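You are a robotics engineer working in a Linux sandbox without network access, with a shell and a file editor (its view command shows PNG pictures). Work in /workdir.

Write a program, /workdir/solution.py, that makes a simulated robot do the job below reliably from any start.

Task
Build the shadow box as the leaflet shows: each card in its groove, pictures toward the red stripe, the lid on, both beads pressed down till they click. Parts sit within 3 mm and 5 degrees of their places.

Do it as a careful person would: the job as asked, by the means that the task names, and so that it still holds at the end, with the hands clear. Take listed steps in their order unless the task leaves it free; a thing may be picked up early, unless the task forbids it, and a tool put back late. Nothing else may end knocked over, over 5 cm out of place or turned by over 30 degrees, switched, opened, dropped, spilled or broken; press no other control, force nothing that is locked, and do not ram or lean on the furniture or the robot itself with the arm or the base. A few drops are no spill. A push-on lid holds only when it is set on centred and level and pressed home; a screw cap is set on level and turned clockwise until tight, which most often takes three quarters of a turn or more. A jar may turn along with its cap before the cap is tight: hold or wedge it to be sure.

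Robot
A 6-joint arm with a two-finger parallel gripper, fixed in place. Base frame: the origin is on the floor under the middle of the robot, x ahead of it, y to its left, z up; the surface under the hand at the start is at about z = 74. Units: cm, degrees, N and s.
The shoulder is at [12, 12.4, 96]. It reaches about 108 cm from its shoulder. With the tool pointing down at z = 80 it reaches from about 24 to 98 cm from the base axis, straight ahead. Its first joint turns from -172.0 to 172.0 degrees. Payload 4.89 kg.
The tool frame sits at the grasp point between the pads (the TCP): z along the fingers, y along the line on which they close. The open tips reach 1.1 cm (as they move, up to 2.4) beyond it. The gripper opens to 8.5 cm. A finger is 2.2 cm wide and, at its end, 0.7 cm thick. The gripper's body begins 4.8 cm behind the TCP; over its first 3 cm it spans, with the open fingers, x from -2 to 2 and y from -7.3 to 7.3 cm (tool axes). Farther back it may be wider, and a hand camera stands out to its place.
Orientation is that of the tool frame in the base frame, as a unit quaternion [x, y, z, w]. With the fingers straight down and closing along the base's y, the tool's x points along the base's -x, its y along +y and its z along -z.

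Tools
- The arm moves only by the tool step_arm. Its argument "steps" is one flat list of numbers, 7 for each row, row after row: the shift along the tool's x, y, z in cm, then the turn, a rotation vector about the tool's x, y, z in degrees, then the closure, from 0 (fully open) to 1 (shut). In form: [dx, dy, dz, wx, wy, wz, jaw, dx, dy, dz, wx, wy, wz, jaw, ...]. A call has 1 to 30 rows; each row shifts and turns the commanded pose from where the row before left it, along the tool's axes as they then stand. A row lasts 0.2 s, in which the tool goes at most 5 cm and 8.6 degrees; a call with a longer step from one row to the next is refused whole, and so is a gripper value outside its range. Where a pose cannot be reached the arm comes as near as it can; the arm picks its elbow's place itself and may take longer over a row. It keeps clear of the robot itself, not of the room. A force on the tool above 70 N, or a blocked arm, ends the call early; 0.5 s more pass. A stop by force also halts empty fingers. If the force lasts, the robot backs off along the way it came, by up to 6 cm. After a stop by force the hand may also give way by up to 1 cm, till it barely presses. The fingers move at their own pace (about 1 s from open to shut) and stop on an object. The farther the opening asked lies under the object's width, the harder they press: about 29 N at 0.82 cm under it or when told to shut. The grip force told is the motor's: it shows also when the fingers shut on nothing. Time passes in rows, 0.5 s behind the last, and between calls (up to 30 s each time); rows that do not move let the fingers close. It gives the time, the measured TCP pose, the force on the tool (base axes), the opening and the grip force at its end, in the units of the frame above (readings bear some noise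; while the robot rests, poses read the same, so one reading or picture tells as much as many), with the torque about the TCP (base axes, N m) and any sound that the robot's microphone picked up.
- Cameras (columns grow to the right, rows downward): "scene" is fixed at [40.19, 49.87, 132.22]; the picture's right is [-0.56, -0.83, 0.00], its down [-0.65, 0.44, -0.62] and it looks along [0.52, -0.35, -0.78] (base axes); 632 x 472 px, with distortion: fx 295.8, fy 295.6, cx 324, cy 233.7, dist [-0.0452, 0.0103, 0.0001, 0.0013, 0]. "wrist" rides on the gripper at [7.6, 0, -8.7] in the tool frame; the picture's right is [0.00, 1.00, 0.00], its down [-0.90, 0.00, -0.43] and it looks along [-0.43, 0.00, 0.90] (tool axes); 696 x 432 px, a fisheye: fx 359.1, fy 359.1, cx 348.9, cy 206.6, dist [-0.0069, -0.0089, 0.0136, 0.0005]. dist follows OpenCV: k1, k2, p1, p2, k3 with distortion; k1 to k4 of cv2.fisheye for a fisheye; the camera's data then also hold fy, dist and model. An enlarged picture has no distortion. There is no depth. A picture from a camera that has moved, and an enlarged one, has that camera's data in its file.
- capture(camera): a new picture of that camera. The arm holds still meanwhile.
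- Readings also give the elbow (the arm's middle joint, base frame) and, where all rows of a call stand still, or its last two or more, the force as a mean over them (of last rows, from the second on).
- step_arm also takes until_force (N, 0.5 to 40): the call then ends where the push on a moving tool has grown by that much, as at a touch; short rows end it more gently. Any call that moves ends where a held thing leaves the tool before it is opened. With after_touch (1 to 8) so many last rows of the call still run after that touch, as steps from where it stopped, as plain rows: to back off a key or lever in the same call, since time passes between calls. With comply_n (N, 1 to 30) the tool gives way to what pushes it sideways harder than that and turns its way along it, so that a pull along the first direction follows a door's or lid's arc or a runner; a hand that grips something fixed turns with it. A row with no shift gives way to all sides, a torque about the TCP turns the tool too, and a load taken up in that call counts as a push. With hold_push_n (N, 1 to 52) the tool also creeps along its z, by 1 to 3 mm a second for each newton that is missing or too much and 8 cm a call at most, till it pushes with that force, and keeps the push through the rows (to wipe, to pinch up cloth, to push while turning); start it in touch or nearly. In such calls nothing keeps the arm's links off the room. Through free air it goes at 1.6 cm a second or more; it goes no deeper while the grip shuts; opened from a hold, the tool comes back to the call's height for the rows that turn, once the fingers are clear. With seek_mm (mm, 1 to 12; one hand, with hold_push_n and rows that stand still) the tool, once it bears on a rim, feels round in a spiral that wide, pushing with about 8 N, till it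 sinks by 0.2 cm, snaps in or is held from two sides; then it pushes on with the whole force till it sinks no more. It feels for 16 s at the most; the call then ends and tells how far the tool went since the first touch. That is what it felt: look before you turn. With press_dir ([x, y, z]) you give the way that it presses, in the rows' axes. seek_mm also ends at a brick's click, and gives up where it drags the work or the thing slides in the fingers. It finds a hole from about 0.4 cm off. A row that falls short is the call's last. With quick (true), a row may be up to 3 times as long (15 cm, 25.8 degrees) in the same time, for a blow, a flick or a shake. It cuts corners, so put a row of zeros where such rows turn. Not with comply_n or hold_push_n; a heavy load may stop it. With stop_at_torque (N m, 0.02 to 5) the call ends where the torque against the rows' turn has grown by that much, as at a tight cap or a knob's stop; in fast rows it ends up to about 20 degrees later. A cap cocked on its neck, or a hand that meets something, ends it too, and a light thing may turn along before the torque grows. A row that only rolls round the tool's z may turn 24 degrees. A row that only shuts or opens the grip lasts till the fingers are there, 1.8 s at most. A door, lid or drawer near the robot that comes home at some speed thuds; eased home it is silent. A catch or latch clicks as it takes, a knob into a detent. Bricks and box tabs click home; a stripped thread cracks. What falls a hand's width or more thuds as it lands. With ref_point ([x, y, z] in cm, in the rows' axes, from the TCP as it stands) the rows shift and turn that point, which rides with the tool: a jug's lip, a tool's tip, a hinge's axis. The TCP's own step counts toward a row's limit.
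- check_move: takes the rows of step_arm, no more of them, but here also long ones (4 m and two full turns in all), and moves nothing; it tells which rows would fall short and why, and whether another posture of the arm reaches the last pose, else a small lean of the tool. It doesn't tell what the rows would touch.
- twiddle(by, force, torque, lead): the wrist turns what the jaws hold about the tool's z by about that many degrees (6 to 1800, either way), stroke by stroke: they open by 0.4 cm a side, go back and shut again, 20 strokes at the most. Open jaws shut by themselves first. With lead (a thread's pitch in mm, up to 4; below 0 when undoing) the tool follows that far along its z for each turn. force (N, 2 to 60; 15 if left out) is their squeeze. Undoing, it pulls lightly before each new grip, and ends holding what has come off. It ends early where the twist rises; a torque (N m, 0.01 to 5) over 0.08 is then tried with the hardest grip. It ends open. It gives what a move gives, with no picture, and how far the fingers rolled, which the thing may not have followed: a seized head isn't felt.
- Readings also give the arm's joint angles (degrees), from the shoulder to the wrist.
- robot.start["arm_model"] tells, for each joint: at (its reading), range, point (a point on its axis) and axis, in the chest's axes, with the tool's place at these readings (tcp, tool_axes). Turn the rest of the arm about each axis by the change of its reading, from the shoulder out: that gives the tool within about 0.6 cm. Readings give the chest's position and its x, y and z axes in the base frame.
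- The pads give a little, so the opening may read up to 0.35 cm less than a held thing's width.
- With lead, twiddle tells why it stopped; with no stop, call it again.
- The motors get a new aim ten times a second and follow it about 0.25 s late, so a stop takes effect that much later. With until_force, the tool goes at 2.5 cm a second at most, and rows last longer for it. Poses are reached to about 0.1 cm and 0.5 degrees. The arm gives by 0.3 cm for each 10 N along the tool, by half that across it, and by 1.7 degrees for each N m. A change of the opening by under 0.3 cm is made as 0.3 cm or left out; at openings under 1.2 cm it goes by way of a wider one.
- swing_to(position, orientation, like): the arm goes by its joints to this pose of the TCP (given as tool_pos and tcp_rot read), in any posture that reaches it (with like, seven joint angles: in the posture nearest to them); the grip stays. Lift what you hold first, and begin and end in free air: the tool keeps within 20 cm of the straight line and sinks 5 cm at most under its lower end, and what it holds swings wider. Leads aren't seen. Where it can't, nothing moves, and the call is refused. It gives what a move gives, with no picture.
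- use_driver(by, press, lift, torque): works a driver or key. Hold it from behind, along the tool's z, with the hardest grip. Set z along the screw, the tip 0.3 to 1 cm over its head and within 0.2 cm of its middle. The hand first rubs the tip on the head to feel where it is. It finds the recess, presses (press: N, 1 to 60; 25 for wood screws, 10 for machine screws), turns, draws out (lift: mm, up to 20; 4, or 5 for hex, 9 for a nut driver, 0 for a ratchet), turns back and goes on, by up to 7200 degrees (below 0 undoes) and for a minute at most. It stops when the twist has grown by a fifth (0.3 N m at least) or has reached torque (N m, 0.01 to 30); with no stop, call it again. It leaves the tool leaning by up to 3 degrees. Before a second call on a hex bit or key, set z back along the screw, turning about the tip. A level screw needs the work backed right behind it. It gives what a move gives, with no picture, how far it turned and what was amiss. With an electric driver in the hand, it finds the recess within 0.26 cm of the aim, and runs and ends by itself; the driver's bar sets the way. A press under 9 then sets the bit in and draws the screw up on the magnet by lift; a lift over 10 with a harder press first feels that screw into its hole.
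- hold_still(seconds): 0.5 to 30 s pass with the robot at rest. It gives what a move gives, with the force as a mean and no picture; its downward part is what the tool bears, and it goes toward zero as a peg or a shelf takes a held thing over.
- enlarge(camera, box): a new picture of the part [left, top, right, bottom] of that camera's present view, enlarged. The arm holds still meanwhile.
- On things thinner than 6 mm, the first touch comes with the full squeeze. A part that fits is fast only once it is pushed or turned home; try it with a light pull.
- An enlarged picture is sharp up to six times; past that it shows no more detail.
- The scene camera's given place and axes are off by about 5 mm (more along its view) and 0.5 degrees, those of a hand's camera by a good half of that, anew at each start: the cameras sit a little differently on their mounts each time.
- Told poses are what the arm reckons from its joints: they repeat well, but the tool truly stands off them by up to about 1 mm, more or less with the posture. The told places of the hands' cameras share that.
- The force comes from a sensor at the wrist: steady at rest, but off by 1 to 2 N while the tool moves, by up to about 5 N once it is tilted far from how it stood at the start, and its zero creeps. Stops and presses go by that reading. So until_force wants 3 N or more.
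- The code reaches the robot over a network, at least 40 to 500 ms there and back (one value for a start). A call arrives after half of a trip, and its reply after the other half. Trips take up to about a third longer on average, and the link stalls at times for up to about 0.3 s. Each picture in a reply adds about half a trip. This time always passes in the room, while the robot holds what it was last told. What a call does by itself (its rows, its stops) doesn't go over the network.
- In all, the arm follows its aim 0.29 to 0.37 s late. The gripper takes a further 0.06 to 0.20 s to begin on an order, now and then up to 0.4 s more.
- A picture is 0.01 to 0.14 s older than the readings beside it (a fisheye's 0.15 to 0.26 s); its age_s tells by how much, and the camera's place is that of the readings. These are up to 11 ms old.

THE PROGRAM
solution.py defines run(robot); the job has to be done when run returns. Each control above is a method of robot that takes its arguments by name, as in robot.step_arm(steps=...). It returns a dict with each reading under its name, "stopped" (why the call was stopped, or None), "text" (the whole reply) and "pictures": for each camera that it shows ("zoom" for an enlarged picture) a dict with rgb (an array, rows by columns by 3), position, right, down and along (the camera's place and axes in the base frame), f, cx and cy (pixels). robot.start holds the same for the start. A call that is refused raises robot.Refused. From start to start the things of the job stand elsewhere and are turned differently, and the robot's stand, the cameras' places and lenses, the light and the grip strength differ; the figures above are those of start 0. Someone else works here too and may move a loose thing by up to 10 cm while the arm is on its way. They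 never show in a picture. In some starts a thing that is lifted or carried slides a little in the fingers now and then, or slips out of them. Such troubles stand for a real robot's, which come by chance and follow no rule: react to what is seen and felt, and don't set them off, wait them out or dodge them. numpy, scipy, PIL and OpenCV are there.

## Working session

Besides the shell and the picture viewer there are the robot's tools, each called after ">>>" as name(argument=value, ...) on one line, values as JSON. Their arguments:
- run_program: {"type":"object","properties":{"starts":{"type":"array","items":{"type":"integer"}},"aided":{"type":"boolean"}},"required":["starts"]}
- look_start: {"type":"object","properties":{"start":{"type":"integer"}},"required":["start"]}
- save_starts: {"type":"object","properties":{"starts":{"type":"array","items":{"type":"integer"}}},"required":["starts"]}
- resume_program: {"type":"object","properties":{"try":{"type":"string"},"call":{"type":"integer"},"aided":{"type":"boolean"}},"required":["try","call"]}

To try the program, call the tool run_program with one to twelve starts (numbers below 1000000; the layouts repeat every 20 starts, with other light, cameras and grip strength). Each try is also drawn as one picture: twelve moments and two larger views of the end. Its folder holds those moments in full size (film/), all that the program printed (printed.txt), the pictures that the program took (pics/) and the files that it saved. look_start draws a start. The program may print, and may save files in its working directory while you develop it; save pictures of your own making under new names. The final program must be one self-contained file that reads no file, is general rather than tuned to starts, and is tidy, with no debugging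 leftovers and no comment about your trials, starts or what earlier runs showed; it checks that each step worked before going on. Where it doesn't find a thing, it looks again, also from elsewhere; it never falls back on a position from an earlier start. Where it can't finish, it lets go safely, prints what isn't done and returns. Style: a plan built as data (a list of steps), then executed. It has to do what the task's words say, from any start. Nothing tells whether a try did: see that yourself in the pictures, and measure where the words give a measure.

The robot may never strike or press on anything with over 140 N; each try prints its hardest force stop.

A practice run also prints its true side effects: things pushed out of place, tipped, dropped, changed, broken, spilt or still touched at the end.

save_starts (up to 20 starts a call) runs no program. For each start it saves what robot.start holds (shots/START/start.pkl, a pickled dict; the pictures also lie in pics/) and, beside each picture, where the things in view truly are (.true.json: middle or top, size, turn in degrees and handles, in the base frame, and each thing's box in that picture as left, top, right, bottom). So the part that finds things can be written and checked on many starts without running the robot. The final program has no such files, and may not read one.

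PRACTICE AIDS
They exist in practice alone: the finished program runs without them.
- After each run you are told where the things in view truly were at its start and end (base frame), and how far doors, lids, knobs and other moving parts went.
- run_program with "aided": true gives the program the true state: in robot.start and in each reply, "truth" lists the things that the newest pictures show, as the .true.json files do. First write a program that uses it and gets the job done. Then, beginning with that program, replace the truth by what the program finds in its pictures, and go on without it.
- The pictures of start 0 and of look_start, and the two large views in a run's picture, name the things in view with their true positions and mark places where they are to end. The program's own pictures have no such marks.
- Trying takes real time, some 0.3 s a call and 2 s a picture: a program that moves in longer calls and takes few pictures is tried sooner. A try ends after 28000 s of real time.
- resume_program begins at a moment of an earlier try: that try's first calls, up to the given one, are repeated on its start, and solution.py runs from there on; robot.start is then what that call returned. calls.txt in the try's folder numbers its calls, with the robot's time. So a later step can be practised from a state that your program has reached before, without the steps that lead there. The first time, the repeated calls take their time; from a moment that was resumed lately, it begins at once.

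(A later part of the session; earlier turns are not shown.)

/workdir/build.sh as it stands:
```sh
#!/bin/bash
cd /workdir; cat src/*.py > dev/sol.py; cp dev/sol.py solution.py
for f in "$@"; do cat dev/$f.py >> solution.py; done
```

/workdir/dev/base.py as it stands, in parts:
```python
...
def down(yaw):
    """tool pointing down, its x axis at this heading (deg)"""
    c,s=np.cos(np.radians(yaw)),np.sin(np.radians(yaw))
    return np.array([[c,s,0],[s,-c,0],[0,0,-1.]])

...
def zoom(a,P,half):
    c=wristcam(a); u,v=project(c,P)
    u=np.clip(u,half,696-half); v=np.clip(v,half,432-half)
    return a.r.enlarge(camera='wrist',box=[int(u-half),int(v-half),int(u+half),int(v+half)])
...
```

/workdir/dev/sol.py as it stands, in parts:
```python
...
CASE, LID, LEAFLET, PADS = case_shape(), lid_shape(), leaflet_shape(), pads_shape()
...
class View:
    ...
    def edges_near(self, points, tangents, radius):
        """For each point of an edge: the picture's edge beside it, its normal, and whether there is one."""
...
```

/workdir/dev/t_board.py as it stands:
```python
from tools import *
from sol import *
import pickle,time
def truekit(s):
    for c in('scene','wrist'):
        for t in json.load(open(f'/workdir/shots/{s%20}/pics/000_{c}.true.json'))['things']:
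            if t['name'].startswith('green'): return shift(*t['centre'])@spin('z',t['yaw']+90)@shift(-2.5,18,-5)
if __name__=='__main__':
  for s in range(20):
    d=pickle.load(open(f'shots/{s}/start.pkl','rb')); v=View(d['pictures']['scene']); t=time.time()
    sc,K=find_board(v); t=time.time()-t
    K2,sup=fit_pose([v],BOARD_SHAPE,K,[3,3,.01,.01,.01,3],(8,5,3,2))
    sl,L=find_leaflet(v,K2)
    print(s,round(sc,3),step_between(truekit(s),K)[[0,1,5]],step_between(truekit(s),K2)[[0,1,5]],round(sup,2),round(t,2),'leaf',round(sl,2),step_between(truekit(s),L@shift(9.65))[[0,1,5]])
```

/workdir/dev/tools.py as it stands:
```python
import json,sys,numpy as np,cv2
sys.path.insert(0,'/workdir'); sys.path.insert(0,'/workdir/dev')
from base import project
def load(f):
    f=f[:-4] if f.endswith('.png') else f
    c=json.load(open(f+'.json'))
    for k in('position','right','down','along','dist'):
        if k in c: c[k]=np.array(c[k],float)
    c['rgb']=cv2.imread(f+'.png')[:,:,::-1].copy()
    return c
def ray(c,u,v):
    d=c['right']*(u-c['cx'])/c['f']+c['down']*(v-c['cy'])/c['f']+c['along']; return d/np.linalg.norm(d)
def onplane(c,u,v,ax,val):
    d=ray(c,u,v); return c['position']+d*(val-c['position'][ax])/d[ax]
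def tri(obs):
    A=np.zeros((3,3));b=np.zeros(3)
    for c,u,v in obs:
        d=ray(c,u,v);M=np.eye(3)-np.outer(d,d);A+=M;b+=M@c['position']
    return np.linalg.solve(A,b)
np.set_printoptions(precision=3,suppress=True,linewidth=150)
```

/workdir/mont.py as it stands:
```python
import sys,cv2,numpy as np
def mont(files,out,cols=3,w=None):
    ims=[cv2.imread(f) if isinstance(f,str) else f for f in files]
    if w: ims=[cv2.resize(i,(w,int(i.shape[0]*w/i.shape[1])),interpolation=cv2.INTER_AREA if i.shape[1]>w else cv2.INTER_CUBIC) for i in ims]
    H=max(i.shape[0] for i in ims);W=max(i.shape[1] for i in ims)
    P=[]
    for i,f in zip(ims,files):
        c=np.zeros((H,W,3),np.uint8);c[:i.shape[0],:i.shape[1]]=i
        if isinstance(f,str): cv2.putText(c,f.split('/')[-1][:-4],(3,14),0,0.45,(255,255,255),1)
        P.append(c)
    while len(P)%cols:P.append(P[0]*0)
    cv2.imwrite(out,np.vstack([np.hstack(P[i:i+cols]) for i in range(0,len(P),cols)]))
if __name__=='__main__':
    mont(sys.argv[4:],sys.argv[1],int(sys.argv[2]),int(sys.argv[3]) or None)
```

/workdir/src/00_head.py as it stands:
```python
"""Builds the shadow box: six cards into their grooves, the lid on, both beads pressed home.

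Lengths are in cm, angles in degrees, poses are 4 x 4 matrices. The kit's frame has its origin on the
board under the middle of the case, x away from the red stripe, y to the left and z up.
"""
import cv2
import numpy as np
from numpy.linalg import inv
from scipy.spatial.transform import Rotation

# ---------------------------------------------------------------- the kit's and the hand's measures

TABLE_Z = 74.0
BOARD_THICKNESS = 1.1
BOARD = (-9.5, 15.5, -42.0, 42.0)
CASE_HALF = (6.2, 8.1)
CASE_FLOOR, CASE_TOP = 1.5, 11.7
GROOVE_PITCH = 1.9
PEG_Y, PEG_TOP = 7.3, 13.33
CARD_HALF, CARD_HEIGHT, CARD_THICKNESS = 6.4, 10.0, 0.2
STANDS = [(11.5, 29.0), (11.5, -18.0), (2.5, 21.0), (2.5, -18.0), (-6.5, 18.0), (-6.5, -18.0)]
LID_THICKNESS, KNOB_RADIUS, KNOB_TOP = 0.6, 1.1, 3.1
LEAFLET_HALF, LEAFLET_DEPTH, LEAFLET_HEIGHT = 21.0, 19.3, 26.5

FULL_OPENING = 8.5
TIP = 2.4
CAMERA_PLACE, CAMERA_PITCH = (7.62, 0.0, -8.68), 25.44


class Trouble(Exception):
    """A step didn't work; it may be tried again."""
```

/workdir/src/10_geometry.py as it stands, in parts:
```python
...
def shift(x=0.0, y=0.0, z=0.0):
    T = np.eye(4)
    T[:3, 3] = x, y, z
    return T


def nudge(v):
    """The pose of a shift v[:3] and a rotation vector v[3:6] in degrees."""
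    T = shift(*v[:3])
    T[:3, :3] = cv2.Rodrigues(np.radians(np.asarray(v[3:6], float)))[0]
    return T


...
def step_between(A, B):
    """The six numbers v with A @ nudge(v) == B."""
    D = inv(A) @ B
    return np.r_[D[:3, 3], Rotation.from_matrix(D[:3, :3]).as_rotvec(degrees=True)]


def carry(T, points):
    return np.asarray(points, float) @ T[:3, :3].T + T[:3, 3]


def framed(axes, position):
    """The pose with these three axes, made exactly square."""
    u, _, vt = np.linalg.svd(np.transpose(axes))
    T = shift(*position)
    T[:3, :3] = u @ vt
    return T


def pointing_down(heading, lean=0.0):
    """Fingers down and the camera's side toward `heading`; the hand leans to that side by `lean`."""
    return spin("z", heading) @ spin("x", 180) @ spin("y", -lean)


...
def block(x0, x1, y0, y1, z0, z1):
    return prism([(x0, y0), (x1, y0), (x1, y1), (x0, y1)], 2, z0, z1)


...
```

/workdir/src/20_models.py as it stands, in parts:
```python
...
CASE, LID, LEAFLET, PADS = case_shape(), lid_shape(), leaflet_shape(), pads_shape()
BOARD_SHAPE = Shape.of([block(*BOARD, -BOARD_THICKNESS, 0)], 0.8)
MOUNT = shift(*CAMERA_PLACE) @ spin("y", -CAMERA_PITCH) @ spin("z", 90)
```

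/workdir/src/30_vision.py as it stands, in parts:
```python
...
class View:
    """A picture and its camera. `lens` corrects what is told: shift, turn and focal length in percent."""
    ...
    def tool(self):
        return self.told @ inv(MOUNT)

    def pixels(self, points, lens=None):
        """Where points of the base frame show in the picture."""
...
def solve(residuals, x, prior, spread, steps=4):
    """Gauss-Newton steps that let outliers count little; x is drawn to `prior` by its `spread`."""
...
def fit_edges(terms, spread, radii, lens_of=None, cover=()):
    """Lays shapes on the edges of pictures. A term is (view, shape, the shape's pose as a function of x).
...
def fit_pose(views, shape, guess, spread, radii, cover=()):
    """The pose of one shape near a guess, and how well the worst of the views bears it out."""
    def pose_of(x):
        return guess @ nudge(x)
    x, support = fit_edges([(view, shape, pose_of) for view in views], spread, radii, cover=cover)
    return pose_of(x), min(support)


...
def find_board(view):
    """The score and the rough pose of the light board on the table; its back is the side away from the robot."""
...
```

```bash
cd /workdir; cat > src/50_arm.py <<'E'
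# ---------------------------------------------------------------- the arm

class Chain:
    """The arm's joints, to tell beforehand whether and in which posture a path can be followed."""

    def __init__(self, start):
        model = start["arm_model"]
        chest = framed(start["chest axes"], start["chest position"])
        self.used = np.flatnonzero(np.any(model["axis"], axis=1))
        self.rest, self.limits = np.array(model["at"])[self.used], np.array(model["range"])[self.used]
        self.points = carry(chest, np.array(model["point"])[self.used])
        self.axes = np.array(model["axis"])[self.used] @ chest[:3, :3].T
        self.tool = chest @ framed(model["tool_axes"], model["tcp"])

    def posture(self, joints):
        """The tool's pose, and a point and the direction of each joint's axis."""
        T, points, axes = np.eye(4), [], []
        for point, axis, turn in zip(self.points, self.axes, joints - self.rest):
            points.append(carry(T, point))
            axes.append(T[:3, :3] @ axis)
            T = T @ nudge([*point, *axis * turn]) @ shift(*-point)
        return T @ self.tool, np.array(points), np.array(axes)

    def reach(self, target, joints):
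        """The joint angles for a pose near the given ones, or None."""
        for _ in range(8):
            T, points, axes = self.posture(joints)
            error = (step_between(T, target).reshape(2, 3) @ T[:3, :3].T).ravel()
            if np.abs(error).max() < 0.05:
                inside = np.all((joints > self.limits[:, 0] + 4) & (joints < self.limits[:, 1] - 4))
                return joints if inside else None
            J = np.vstack([np.radians(np.cross(axes, T[:3, 3] - points)).T, axes.T])
            joints = joints + np.linalg.solve(J.T @ J + 1e-3 * np.eye(6), J.T @ error)
        return None

    def follow(self, path, joints):
        """The joint angles along a path, or None where it leaves the reach or whips a joint round."""
        postures = []
        for target in path:
            before, joints = joints, self.reach(target, joints)
            if joints is None or np.abs(joints - before).max() > 25:
                return None
            postures.append(joints)
        return postures

    def wrist_points(self, joints):
        """Points along the forearm and the wrist."""
        points = self.posture(joints)[1][2:]
        return np.concatenate([np.linspace(a, b, 5) for a, b in zip(points, points[1:])])


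def line(A, B, stride, turn=7.5):
    """Poses from A (left out) to B on a straight line. The hand twists the way that spares its last joint."""
    def split(T):
        arm = np.degrees(np.arctan2(T[1, 3], T[0, 3]) - np.arcsin(SHOULDER_OFFSET / max(np.hypot(*T[:2, 3]), 20)))
        twist = np.degrees(np.arctan2(T[1, 0] + T[0, 1], T[0, 0] - T[1, 1]))
        return np.r_[T[:3, 3], arm + (twist - arm) % 360, step_between(pointing_down(twist), T)[3:]]

    a, b = split(A), split(B)
    if np.linalg.norm(step_between(A, B)[3:]) < 20:
        b[3] = a[3] + (b[3] - a[3] + 180) % 360 - 180
    n = int(max(np.linalg.norm((b - a)[:3]) / stride, np.linalg.norm((b - a)[3:]) / turn)) + 1
    return [shift(*v[:3]) @ pointing_down(v[3]) @ nudge([0, 0, 0, *v[4:]]) for v in np.linspace(a, b, n + 1)[1:]]


def route(A, B, height):
    """Poses from A to B: straight up to the height, across, and straight down."""
    corners = [A] + [shift(z=max(0, height - T[2, 3])) @ T for T in (A, B)] + [B]
    return [T for P, Q, stride in zip(corners, corners[1:], (2.5, 3.5, 2.5)) if not np.allclose(P, Q)
            for T in line(P, Q, stride)]


class Arm:
    """Moves the tool through poses, works the fingers and takes the pictures."""

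    def __init__(self, robot):
        self.robot, self.reading, self.chain = robot, robot.start, Chain(robot.start)
        self.jaw, self.lens, self.offset = 0.0, np.zeros(7), np.zeros(3)

    @property
    def pose(self):
        return framed(Rotation.from_quat(self.reading["tcp_rot"]).as_matrix().T, self.reading["tool_pos"] + self.offset)

    @property
    def joints(self):
        return np.array(self.reading["joint angles"])[self.chain.used]

    @property
    def opening(self):
        return self.reading["gripper_width"]

    @property
    def force(self):
        return np.array(self.reading.get("mean force", self.reading["force"]))

    def follow(self, path, **options):
        """Runs through the poses. Returns why the robot stopped early, or None."""
        poses = [self.pose] + list(path)
        rows = [[*step_between(A, B), self.jaw] for A, B in zip(poses, poses[1:])]
        for i in range(0, len(rows), 30):
            self.reading = self.robot.step_arm(steps=np.ravel(rows[i:i + 30]).tolist(), **options)
            if self.reading["stopped"]:
                return self.reading["stopped"]
        return None

    def travel(self, target, height):
        path = route(self.pose, target, height)
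        if self.chain.follow(path, self.joints) is None:
            raise Trouble("the arm can't get there")
        stop = self.follow(path)
        if stop:
            raise Trouble(f"stopped on the way: {stop}")

    def slide(self, target, stride=1.5, **options):
        return self.follow(line(self.pose, target, stride), **options)

    def rise(self, by, stride=1.5):
        return self.slide(shift(z=by) @ self.pose, stride)

    def lower(self, by, stride, force):
        """Goes straight down until something resists. Returns whether it did."""
        return bool(self.slide(shift(z=-by) @ self.pose, stride, until_force=force))

    def settle(self, target, point, tolerance=0.025):
        """Brings the tool to a pose, and then a point of it (tool's frame) exactly to its place."""
        self.slide(target, 1.0)
        for _ in range(3):
            error = carry(target, point) - carry(self.pose, point)
            if np.linalg.norm(error) < tolerance:
                break
            self.slide(shift(*error) @ self.pose)

    def open_to(self, opening):
        self.jaw = float(np.clip(1 - opening / FULL_OPENING, 0, 1))
        self.follow([self.pose] * 3)

    def rest(self, seconds=0.5):
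        self.reading = self.robot.hold_still(seconds=seconds)

    def look(self, box=None):
        """A picture of the hand's camera, or of a part of its view."""
        self.rest()
        if box is None:
            picture = self.robot.capture(camera="wrist")["pictures"]["wrist"]
        else:
            picture = self.robot.enlarge(camera="wrist", box=[int(v) for v in box])["pictures"]["zoom"]
        view = View(picture, self.opening, self.lens)
        self.offset = view.tool[:3, 3] - self.reading["tool_pos"]
        return view

    def look_at(self, points, margin=8):
        """An enlarged picture that takes in these points."""
        whole = View(self.robot.start["pictures"]["wrist"], lens=self.lens)
        whole.told = self.pose @ MOUNT
        uv = whole.pixels(np.reshape(points, (-1, 3)))
        half = np.minimum(max(np.ptp(uv, axis=0).max() / 2 + margin, 30), whole.size.min() / 2)
        middle = np.clip((uv.min(0) + uv.max(0)) / 2, half, whole.size - half)
        return self.look([*middle - half, *middle + half])

    def look_from_room(self):
        return View(self.robot.capture(camera="scene")["pictures"]["scene"])


E
sed -i 's/^FULL_OPENING = 8.5/SHOULDER_OFFSET = 12.7\nFULL_OPENING = 8.5/' src/00_head.py
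cat > src/60_job.py <<'E'
# ---------------------------------------------------------------- the job

CASE_CORNERS = block(-CASE_HALF[0], CASE_HALF[0], -CASE_HALF[1], CASE_HALF[1], 0, CASE_TOP)[0][:4].reshape(-1, 3)
CASE_BOX = (199, 0, 499, 300)
CARD_GRIP = 1.4


def groove_x(groove):
    """Grooves count from the back, 0 to 5."""
    return (2.5 - groove) * GROOVE_PITCH


class Job:
    def __init__(self, robot):
        self.arm = Arm(robot)
        self.kit = None

    def go(self, pose, height):
        self.arm.travel(pose, self.kit[2, 3] + height)

    def survey(self):
        arm = self.arm
        view = View(arm.robot.start["pictures"]["scene"])
        score, self.kit = find_board(view)
        self.kit, support = fit_pose([view], BOARD_SHAPE, self.kit, [3, 3, .01, .01, .01, 3], (8, 5, 3, 2))
        self.go(self.kit @ shift(-12, 0, 38) @ pointing_down(180), 38)
        view = arm.look()
        self.kit, support = fit_pose([view], BOARD_SHAPE, self.kit, [3, 3, .3, .01, .01, 3], (20, 12, 8, 5, 3))
        log('board', support)
        self.kit, support = fit_pose([view], CASE, self.kit, [.5, .5, .3, .01, .01, 1], (4, 3, 2))
        log('case', support)
        arm.look((120, 0, 576, 260))
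        self.calibrate()

    def calibrate(self):
        arm, views = self.arm, []
        for x, heading, lean in ((-13, 180, 35), (0, 270, 0), (0, 90, 0)):
            self.go(self.kit @ shift(x, 0, 22) @ pointing_down(heading, lean), 22)
            views.append(arm.look(CASE_BOX))
        arm.open_to(0)
        pads = arm.look((290, 235, 410, 355))
        pads.fingers = []
        start = self.kit

        def kit_of(x):
            return start @ nudge([*x[7:10], 0, 0, x[10]])

        terms = [(view, CASE, kit_of) for view in views]
        spread = [0.3] * 3 + [0.3] * 3 + [0.6] + [1] * 4
        x, support = fit_edges(terms, spread, (14, 10, 7, 5, 3, 2), lambda x: x[:7])
        log('calibration', x, support)
        arm.lens, self.kit = x[:7], kit_of(x)

    def track_case(self, view, cover=()):
        kit, support = fit_pose([view], CASE, self.kit, [.3, .3, .3, .02, .02, .5], (7, 5, 3, 2), cover)
        log('track', step_between(self.kit, kit), support)
        self.kit = kit

    def card(self, stand, groove):
        arm = self.arm
        grasp = shift(z=CARD_HEIGHT + TIP - CARD_GRIP) @ pointing_down(90)
        foot = carry(inv(grasp), [0, 0, 0])
        place = self.kit @ shift(*STANDS[stand])
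        self.go(shift(z=8) @ place @ grasp, 20)
        arm.open_to(2.0)
        arm.look(CASE_BOX)
        arm.slide(shift(z=2) @ place @ grasp)
        arm.settle(shift(z=2) @ place @ grasp, [0, 0, TIP])
        log('down', arm.lower(2, 0.5, 5))
        arm.open_to(0)
        log('gripped', arm.opening, arm.force)
        arm.look((290, 20, 410, 140))
        log('rise', arm.rise(3.5, 0.7), arm.opening)
        seat = shift(groove_x(groove), 0, CASE_FLOOR)
        above = CASE_TOP - CASE_FLOOR + 0.5
        self.go(shift(z=above) @ self.kit @ seat @ grasp, 26.5)
        self.track_case(arm.look(CASE_BOX))
        arm.look((290, 20, 410, 140))
        arm.look((290, 200, 410, 320))
        arm.settle(shift(z=above) @ self.kit @ seat @ grasp, foot)
        for by, stride in ((1.5, 0.15), (above - 2, 0.5), (0.8, 0.08)):
            stop = arm.lower(by, stride, 4)
            log('insert', stop, step_between(self.kit @ seat, arm.pose @ inv(grasp)), arm.force, arm.reading['stopped'])
            if stop:
                break
        arm.open_to(0.8)
        arm.rise(3, 0.7)
        arm.look(CASE_BOX)


def run(robot):
    job = Job(robot)
    job.survey()
    for i in range(6):
        job.card(i, i)
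E
cat > dev/dbg.py <<'E'


# ======== DEBUG
np.set_printoptions(precision=3, suppress=True, linewidth=200)
_LOG = open('log.txt', 'w')
def log(*a):
    print(*[round(float(v), 3) if isinstance(v, (float, np.floating)) else np.array(v) if isinstance(v, list) and v and not isinstance(v[0], str) else v for v in a], file=_LOG, flush=True)
class _Spy:
    def __init__(s, r):
        s._r = r; s.start = r.start; s.Refused = r.Refused; s.n = 0; s.seen = {}; s.k = 0; s.last = r.start
    def __getattr__(s, name):
        f = getattr(s._r, name)
        def g(**kw):
            r = f(**kw); s.n += 1
            if name in ('capture', 'enlarge'):
                s.k += 1
                log(f'   [{s.n}] PIC {s.k}', name, kw.get('box', kw['camera']), 'w', s.last['gripper_width'])
                for t in r.get('truth', []):
                    key = (t['name'], tuple(t['centre']), t['yaw'], t['tilt'])
                    if key not in s.seen:
                        s.seen[key] = 1
                        T = Rotation.from_quat(s.last['tcp_rot']).as_matrix().T @ (np.array(t['centre']) - s.last['tool_pos'])
                        if s.k > 1: log('      truth', *key, *(('in tool', T) if np.linalg.norm(T) < 9 else ()))
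            elif name != 'check_move':
                s.last = r
                extra = [l for l in r['text'].split('\n') if l.split(':')[0] not in ('t', 'tool_pos', 'tcp_rot', 'force', 'mean force', 'wrist_torque', 'gripper_width', 'finger_force', 'joint angles', 'elbow', 'chest position', 'chest axes') and not l.startswith('joints allow')]
                if extra or r['stopped']: log(f'   [{s.n}] t={r["t"]}', name, r['stopped'], extra, r['force'], r['gripper_width'], [k for k in r if k not in s.start and k != 'mean force' and not k.startswith('joints allow')])
            return r
        return g
_run = run
def run(robot):
    try: _run(_Spy(robot))
    except Exception:
        import traceback; log(traceback.format_exc()); print('EXC')
E
./build.sh dbg
```

```text
(no output)
```

>>> run_program(starts=[0,9], aided=true)

```text
start 0: the program ran to its end; ended at 278 s after 209 calls; force stops 0; side effects: none; picture: runs/007_start0/film.png
truly, at the start (base frame, cm): yellow sunset card middle [66.5, 57.0, 80.1], turned -90.0 degrees; purple hill card middle [66.5, 10.0, 80.1], turned -90.0 degrees; red town card middle [57.5, 49.0, 80.1], turned -90.0 degrees; green tree card middle [57.5, 10.0, 80.1], turned -90.0 degrees; blue river card middle [48.5, 46.0, 80.1], turned -90.0 degrees; cream arch card middle [48.5, 10.0, 80.1], turned -90.0 degrees; slotted lid middle [65.2, -10.3, 76.6], turned -160.0 degrees; red end bead middle [63.9, 37.5, 76.1], turned 68.0 degrees; red end bead middle [60.4, 44.4, 76.1], turned -79.0 degrees
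truly, at the end (base frame, cm): yellow sunset card middle [59.7, 28.1, 81.7], turned -90.0 degrees; purple hill card middle [57.8, 28.1, 81.7], turned -90.0 degrees; red town card middle [56.0, 28.0, 81.7], turned -90.0 degrees; green tree card middle [54.0, 28.0, 81.7], turned -90.0 degrees; blue river card middle [52.1, 28.0, 81.7], turned -90.0 degrees; cream arch card middle [50.3, 28.0, 81.7], turned -90.0 degrees; slotted lid middle [65.2, -10.3, 76.6], turned -160.0 degrees; red end bead middle [63.9, 37.5, 76.1], turned 68.0 degrees; red end bead middle [60.4, 44.4, 76.1], turned -79.0 degrees; grooved case middle [55.0, 28.0, 81.8], turned -90.0 degrees; shadow box project board middle [58.0, 28.0, 75.7], turned -90.0 degrees; shadow box leaflet middle [87.2, 22.3, 87.3], turned -90.0 degrees

start 9: the program ran to its end; ended at 288 s after 208 calls; force stops 0; side effects: none; picture: runs/007_start9/film.png
truly, at the start (base frame, cm): yellow sunset card middle [87.3, -20.9, 80.1], turned -135.0 degrees; purple hill card middle [54.1, -54.1, 80.1], turned -135.0 degrees; red town card middle [75.3, -20.2, 80.1], turned -135.0 degrees; green tree card middle [47.7, -47.7, 80.1], turned -135.0 degrees; blue river card middle [66.8, -15.9, 80.1], turned -135.0 degrees; cream arch card middle [41.4, -41.4, 80.1], turned -135.0 degrees; slotted lid middle [38.0, -61.0, 76.6], turned -45.0 degrees; red end bead middle [83.7, -14.7, 76.1], turned 123.0 degrees; red end bead middle [59.9, -18.9, 76.1], turned -19.0 degrees; grooved case middle [58.7, -33.2, 81.8], turned -135.0 degrees; shadow box project board middle [60.8, -35.4, 75.7], turned -135.0 degrees
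truly, at the end (base frame, cm): yellow sunset card middle [62.1, -36.6, 81.7], turned -135.0 degrees; purple hill card middle [60.8, -35.3, 81.7], turned -135.0 degrees; red town card middle [59.3, -34.0, 81.7], turned -135.0 degrees; green tree card middle [58.0, -32.5, 81.7], turned -135.0 degrees; blue river card middle [56.7, -31.2, 81.7], turned -135.0 degrees; cream arch card middle [55.3, -29.9, 81.7], turned -135.0 degrees; slotted lid middle [38.0, -61.0, 76.6], turned -45.0 degrees; red end bead middle [59.9, -18.9, 76.1], turned -19.0 degrees; grooved case middle [58.7, -33.3, 81.8], turned -135.0 degrees; shadow box project board middle [60.8, -35.4, 75.7], turned -135.0 degrees; shadow box leaflet middle [72.5, -62.7, 87.3], turned -140.0 degrees
```

```bash
cd /workdir
head -62 runs/007_start0/log.txt | cut -c1-220; grep -E "track|calib|board|^case" runs/007_start9/log.txt; P=runs/007_start0/pics; Z=($P/*zoom.png); python3 mont.py pics/a.png 4 450 ${Z[0]} ${Z[@]:5:6} ${Z[@]:36:5}
```

```text
   [3] PIC 1 capture wrist w 8.52
board 0.708
case 0.582
   [5] PIC 2 enlarge [120   0 576 260] w 8.52
   [8] PIC 3 enlarge [199   0 499 300] w 8.52
   [11] PIC 4 enlarge [199   0 499 300] w 8.52
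      truth shadow box leaflet (87.2, 22.3, 87.3) -90.0 0
   [14] PIC 5 enlarge [199   0 499 300] w 8.52
   [17] PIC 6 enlarge [290 235 410 355] w 0.0
calibration [-0.11   0.082 -0.068  0.241  0.005 -0.048 -0.097 -0.159  0.033  0.243  0.205] [0.894 0.798 0.805]
   [21] PIC 7 enlarge [199   0 499 300] w 2.0
down False
gripped 0.2 [-0.43 -0.29  0.14]
   [30] PIC 8 enlarge [290  20 410 140] w 0.2
rise None 0.2
   [34] PIC 9 enlarge [199   0 499 300] w 0.2
      truth yellow sunset card (59.7, 28.1, 92.4) -90.0 1 in tool [0.055 0.035 6.11 ]
track [ 0.021 -0.015 -0.009  0.002  0.01  -0.024] 0.758
   [36] PIC 10 enlarge [290  20 410 140] w 0.2
   [38] PIC 11 enlarge [290 200 410 320] w 0.2
insert False [-0.009  0.029  9.165 -0.083  0.072  0.106] [-0.5 -0.2  0.3] None
insert False [ 0.037  0.035  0.495 -0.002  0.153  0.106] [-0.3 -0.1  0.2] None
   [45] t=64.5 step_arm stopped in row 9: the force on the tool changed by as much as was asked; the commanded pose now lies on the row's line, as far along as the tool got ["stopped in row 9: the force on the tool chang
insert True [ 0.037  0.015  0.095 -0.002  0.153  0.106] [-0.6  0.2  0.8] stopped in row 9: the force on the tool changed by as much as was asked; the commanded pose now lies on the row's line, as far along as the tool go
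   [49] PIC 12 enlarge [199   0 499 300] w 0.8
      truth yellow sunset card (59.8, 28.1, 81.7) -90.0 0
   [53] PIC 13 enlarge [199   0 499 300] w 2.0
down False
gripped 0.2 [-0.25  0.51  0.26]
   [62] PIC 14 enlarge [290  20 410 140] w 0.2
rise None 0.2
   [66] PIC 15 enlarge [199   0 499 300] w 0.2
      truth purple hill card (57.8, 28.0, 92.2) -90.0 0 in tool [ 0.06 -0.03  6.17]
track [-0.008  0.009 -0.005 -0.     0.009  0.027] 0.714
   [68] PIC 16 enlarge [290  20 410 140] w 0.2
   [70] PIC 17 enlarge [290 200 410 320] w 0.2
insert False [-0.004  0.04   9.115 -0.002 -0.018 -0.003] [-0.5  0.1 -0.1] None
insert False [-0.031  0.049  0.435 -0.002 -0.018 -0.003] [-0.9 -0.1 -0.2] None
   [77] t=106.4 step_arm stopped in row 8: the force on the tool changed by as much as was asked; the commanded pose now lies on the row's line, as far along as the tool got ["stopped in row 8: the force on the tool chan
insert True [-0.011  0.009  0.095 -0.002 -0.018 -0.003] [-0.2  0.1  0.3] stopped in row 8: the force on the tool changed by as much as was asked; the commanded pose now lies on the row's line, as far along as the tool go
   [81] PIC 18 enlarge [199   0 499 300] w 0.8
      truth yellow sunset card (59.7, 28.1, 81.7) -90.0 0
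      truth purple hill card (57.8, 28.1, 81.7) -90.0 0
   [85] PIC 19 enlarge [199   0 499 300] w 2.0
down False
gripped 0.2 [-0.73  0.12  0.04]
   [94] PIC 20 enlarge [290  20 410 140] w 0.2
rise None 0.2
   [98] PIC 21 enlarge [199   0 499 300] w 0.2
      truth red town card (56.0, 28.0, 92.3) -90.0 0 in tool [ 0.079 -0.014  6.14 ]
track [-0.007 -0.017  0.002  0.     0.008  0.016] 0.686
   [100] PIC 22 enlarge [290  20 410 140] w 0.2
   [102] PIC 23 enlarge [290 200 410 320] w 0.2
insert False [ 0.082 -0.061  9.157 -0.083  0.217  0.062] [-1.2  0.3  0.1] None
insert False [ 0.063  0.046  0.507  0.322 -0.026 -0.019] [-0.6  0.   0.1] None
   [109] t=148.2 step_arm stopped in row 7: the force on the tool changed by as much as was asked; the commanded pose now lies on the row's line, as far along as the tool got ["stopped in row 7: the force on the tool cha
insert True [ 0.073  0.026  0.147  0.322 -0.026 -0.019] [-0.5  0.   0.3] stopped in row 7: the force on the tool changed by as much as was asked; the commanded pose now lies on the row's line, as far along as the tool go
   [113] PIC 24 enlarge [199   0 499 300] w 0.8
      truth red town card (56.0, 28.0, 81.7) -90.0 0
   [117] PIC 25 enlarge [199   0 499 300] w 2.0
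down False
gripped 0.2 [-0.46 -0.06 -0.25]
board 0.709
case 0.602
calibration [-0.034  0.314  0.131 -0.083 -0.046 -0.393  0.088  0.421 -0.18   0.173  0.198] [0.882 0.677 0.745]
track [-0.004 -0.039 -0.019 -0.001 -0.001 -0.043] 0.762
track [ 0.018  0.031  0.005  0.001 -0.002 -0.021] 0.695
track [-0.018  0.007  0.021 -0.001  0.     0.025] 0.653
track [ 0.015  0.011  0.004  0.    -0.004 -0.02 ] 0.579
track [ 0.003 -0.004  0.022 -0.001 -0.004 -0.001] 0.576
track [-0.015 -0.009 -0.026 -0.    -0.001  0.015] 0.567
```

View /workdir/pics/a.png

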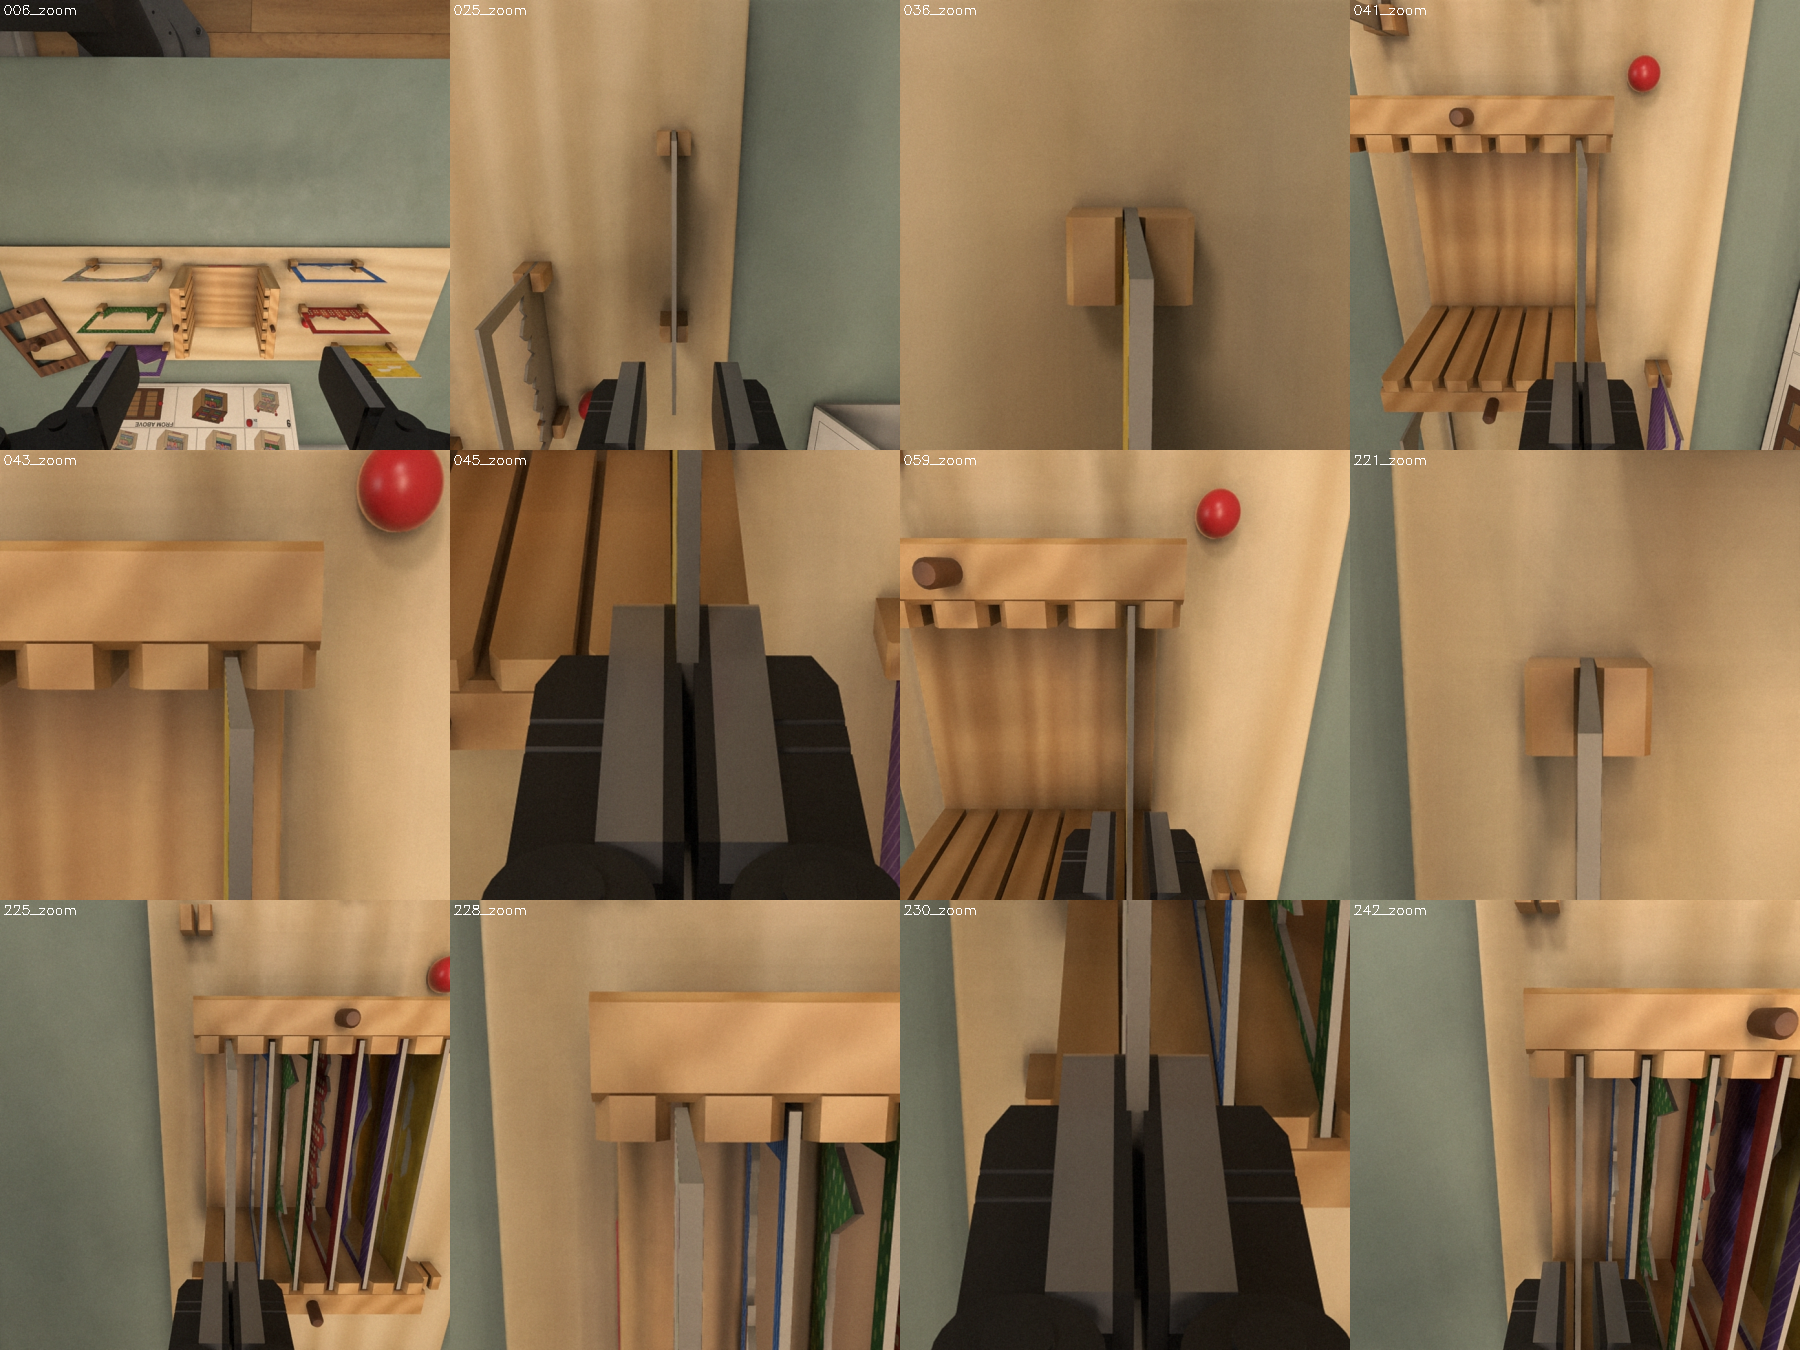

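```bash
cd /workdir; sed -i 's/^BOARD_THICKNESS = 1.1/BOARD_THICKNESS = 1.05/; s/^CASE_FLOOR, CASE_TOP = 1.5, 11.7/CASE_FLOOR, CASE_TOP = 1.6, 11.8/; s/^PEG_Y, PEG_TOP = 7.3, 13.33/PEG_Y, PEG_TOP = 7.3, 13.4/' src/00_head.py; ./build.sh
cat > dev/t_cal.py <<'E'
from tools import *
from sol import *
import sol,glob
from t_board import truekit
def cal(views,pads,K,usepads=True,free=False):
    def kit_of(x): return K@nudge([*x[7:10],0,0,x[10]])
    terms=[(v,CASE,kit_of) for v in views]
    spread=[0.3]*6+[0.6]+[1]*4
    x,sup=fit_edges(terms,spread,(14,10,7,5,3,2),lambda x:x[:7])
    return x,sup
def padfit(v):
    # measure pad edges in the plane x=1.1
    T,s=fit_pose([v],PADS,v.tool,[.01,.1,.1,.3,.01,.01],(25,15,8,4,2))
    P=carry(T,PADS.points); uv,n,ok=v.edges_near(P,PADS.tangents@T[:3,:3].T,8)
    C=inv(v.tool)@v.pose; p=v.picture; g=1+v.lens[6]/100
    d=np.c_[(uv[:,0]-p['cx'])/p['f']/g,(uv[:,1]-p['cy'])/p['f']/g,np.ones(len(uv))]@C[:3,:3].T
    Q=C[:3,3]+d*((1.1-C[0,3])/d[:,0])[:,None]
    out=[]
    for y in(-.565,-.072,.072,.565):
        m=ok&(abs(PADS.points[:,1]-y)<1e-3)&(abs(PADS.tangents[:,2])>.9); out+=[*np.polyfit(Q[m,2],Q[m,1],1)*[57.3,1]]
    for z in(-1.24,2.1):
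        m=ok&(abs(PADS.points[:,2]-z)<1e-3); out.append(np.median(Q[m,2]) if m.any() else np.nan)
    return np.array(out)
if __name__=='__main__':
  for run,idx,pi in[('006_start0',[0,1,2,3],7),('006_start0',[0,2,3],7),('007_start0',[1,2,3],4),('006_start4',[0,1,2,3],7),('006_start9',[0,1,2,3],7),('007_start9',[1,2,3],4),('006_start11',[0,1,2,3],7)]:
    fs=sorted(glob.glob(f'runs/{run}/pics/*zoom.png')); s=int(run.split('start')[1])
    views=[View(load(fs[i]),8.5) for i in idx]; K=truekit(s)@shift(z=-0.05)
    x,sup=cal(views,None,K); print(run,x,np.array(sup))
    print('      ',padfit(View(load(fs[pi]),None,x[:7])))
E
python3 dev/t_cal.py
```

```text
006_start0 [-0.209  0.053 -0.079  0.259  0.236 -0.264  0.074  0.016  0.019 -0.001  0.16 ] [0.829 0.87  0.879 0.783]
       [ 0.025 -0.575  0.089 -0.1    0.06   0.057  0.039  0.562 -1.329  2.076]
006_start0 [-0.186  0.042 -0.061  0.244  0.179 -0.188  0.021  0.017  0.014 -0.002  0.061] [0.833 0.879 0.779]
       [ 0.006 -0.565  0.071 -0.09   0.041  0.067  0.018  0.571 -1.313  2.092]
007_start0 [-0.11   0.084 -0.069  0.245  0.006 -0.051 -0.096  0.008  0.008  0.059 -0.161] [0.877 0.797 0.806]
       [-0.104 -0.527 -0.091 -0.024 -0.098  0.132 -0.083  0.607 -1.382  2.006]
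006_start4 [-0.044 -0.088 -0.306 -0.138  0.029 -0.152  0.055  0.11  -0.019  0.081  0.016] [0.808 0.868 0.867 0.767]
       [ 0.083 -0.572  0.063 -0.067  0.093  0.063  0.021  0.567 -1.348  2.058]
006_start9 [-0.003  0.353  0.036 -0.132 -0.16  -0.315  0.24   0.043  0.083 -0.001  0.12 ] [0.813 0.818 0.863 0.771]
       [ 0.028 -0.571  0.022 -0.067  0.009  0.089  0.005  0.566 -1.4      nan]
007_start9 [ 0.003  0.34   0.172 -0.077 -0.16  -0.318 -0.136  0.041  0.098 -0.053  0.115] [0.864 0.773 0.783]
       [ 0.037 -0.562  0.028 -0.061  0.015  0.095  0.003  0.569 -1.327    nan]
006_start11 [ 0.013 -0.026 -0.305 -0.254 -0.004  0.002 -0.077 -0.085 -0.004 -0.006  0.069] [0.778 0.864 0.87  0.763]
       [ 0.116 -0.573  0.137 -0.094  0.116  0.062  0.028  0.564 -1.329  2.056]
```

```bash
cd /workdir && ls && cat build.sh && wc -l src/*.py dev/*.py
```

```text
build.sh
dev
mont.py
pics
runs
shots
solution.py
src
start0
tab.py
#!/bin/bash
cd /workdir; cat src/*.py > dev/sol.py; cp dev/sol.py solution.py
for f in "$@"; do cat dev/$f.py >> solution.py; done
   34 src/00_head.py
  113 src/10_geometry.py
   57 src/20_models.py
  189 src/30_vision.py
  163 src/50_arm.py
   95 src/60_job.py
   63 dev/base.py
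   34 dev/dbg.py
   25 dev/e1.py
   21 dev/e2.py
   17 dev/e3.py
   25 dev/e4.py
   26 dev/fit2.py
   20 dev/fitcase.py
   82 dev/geofit.py
  651 dev/sol.py
   14 dev/t_board.py
   29 dev/t_cal.py
   20 dev/tools.py
 1678 total
```

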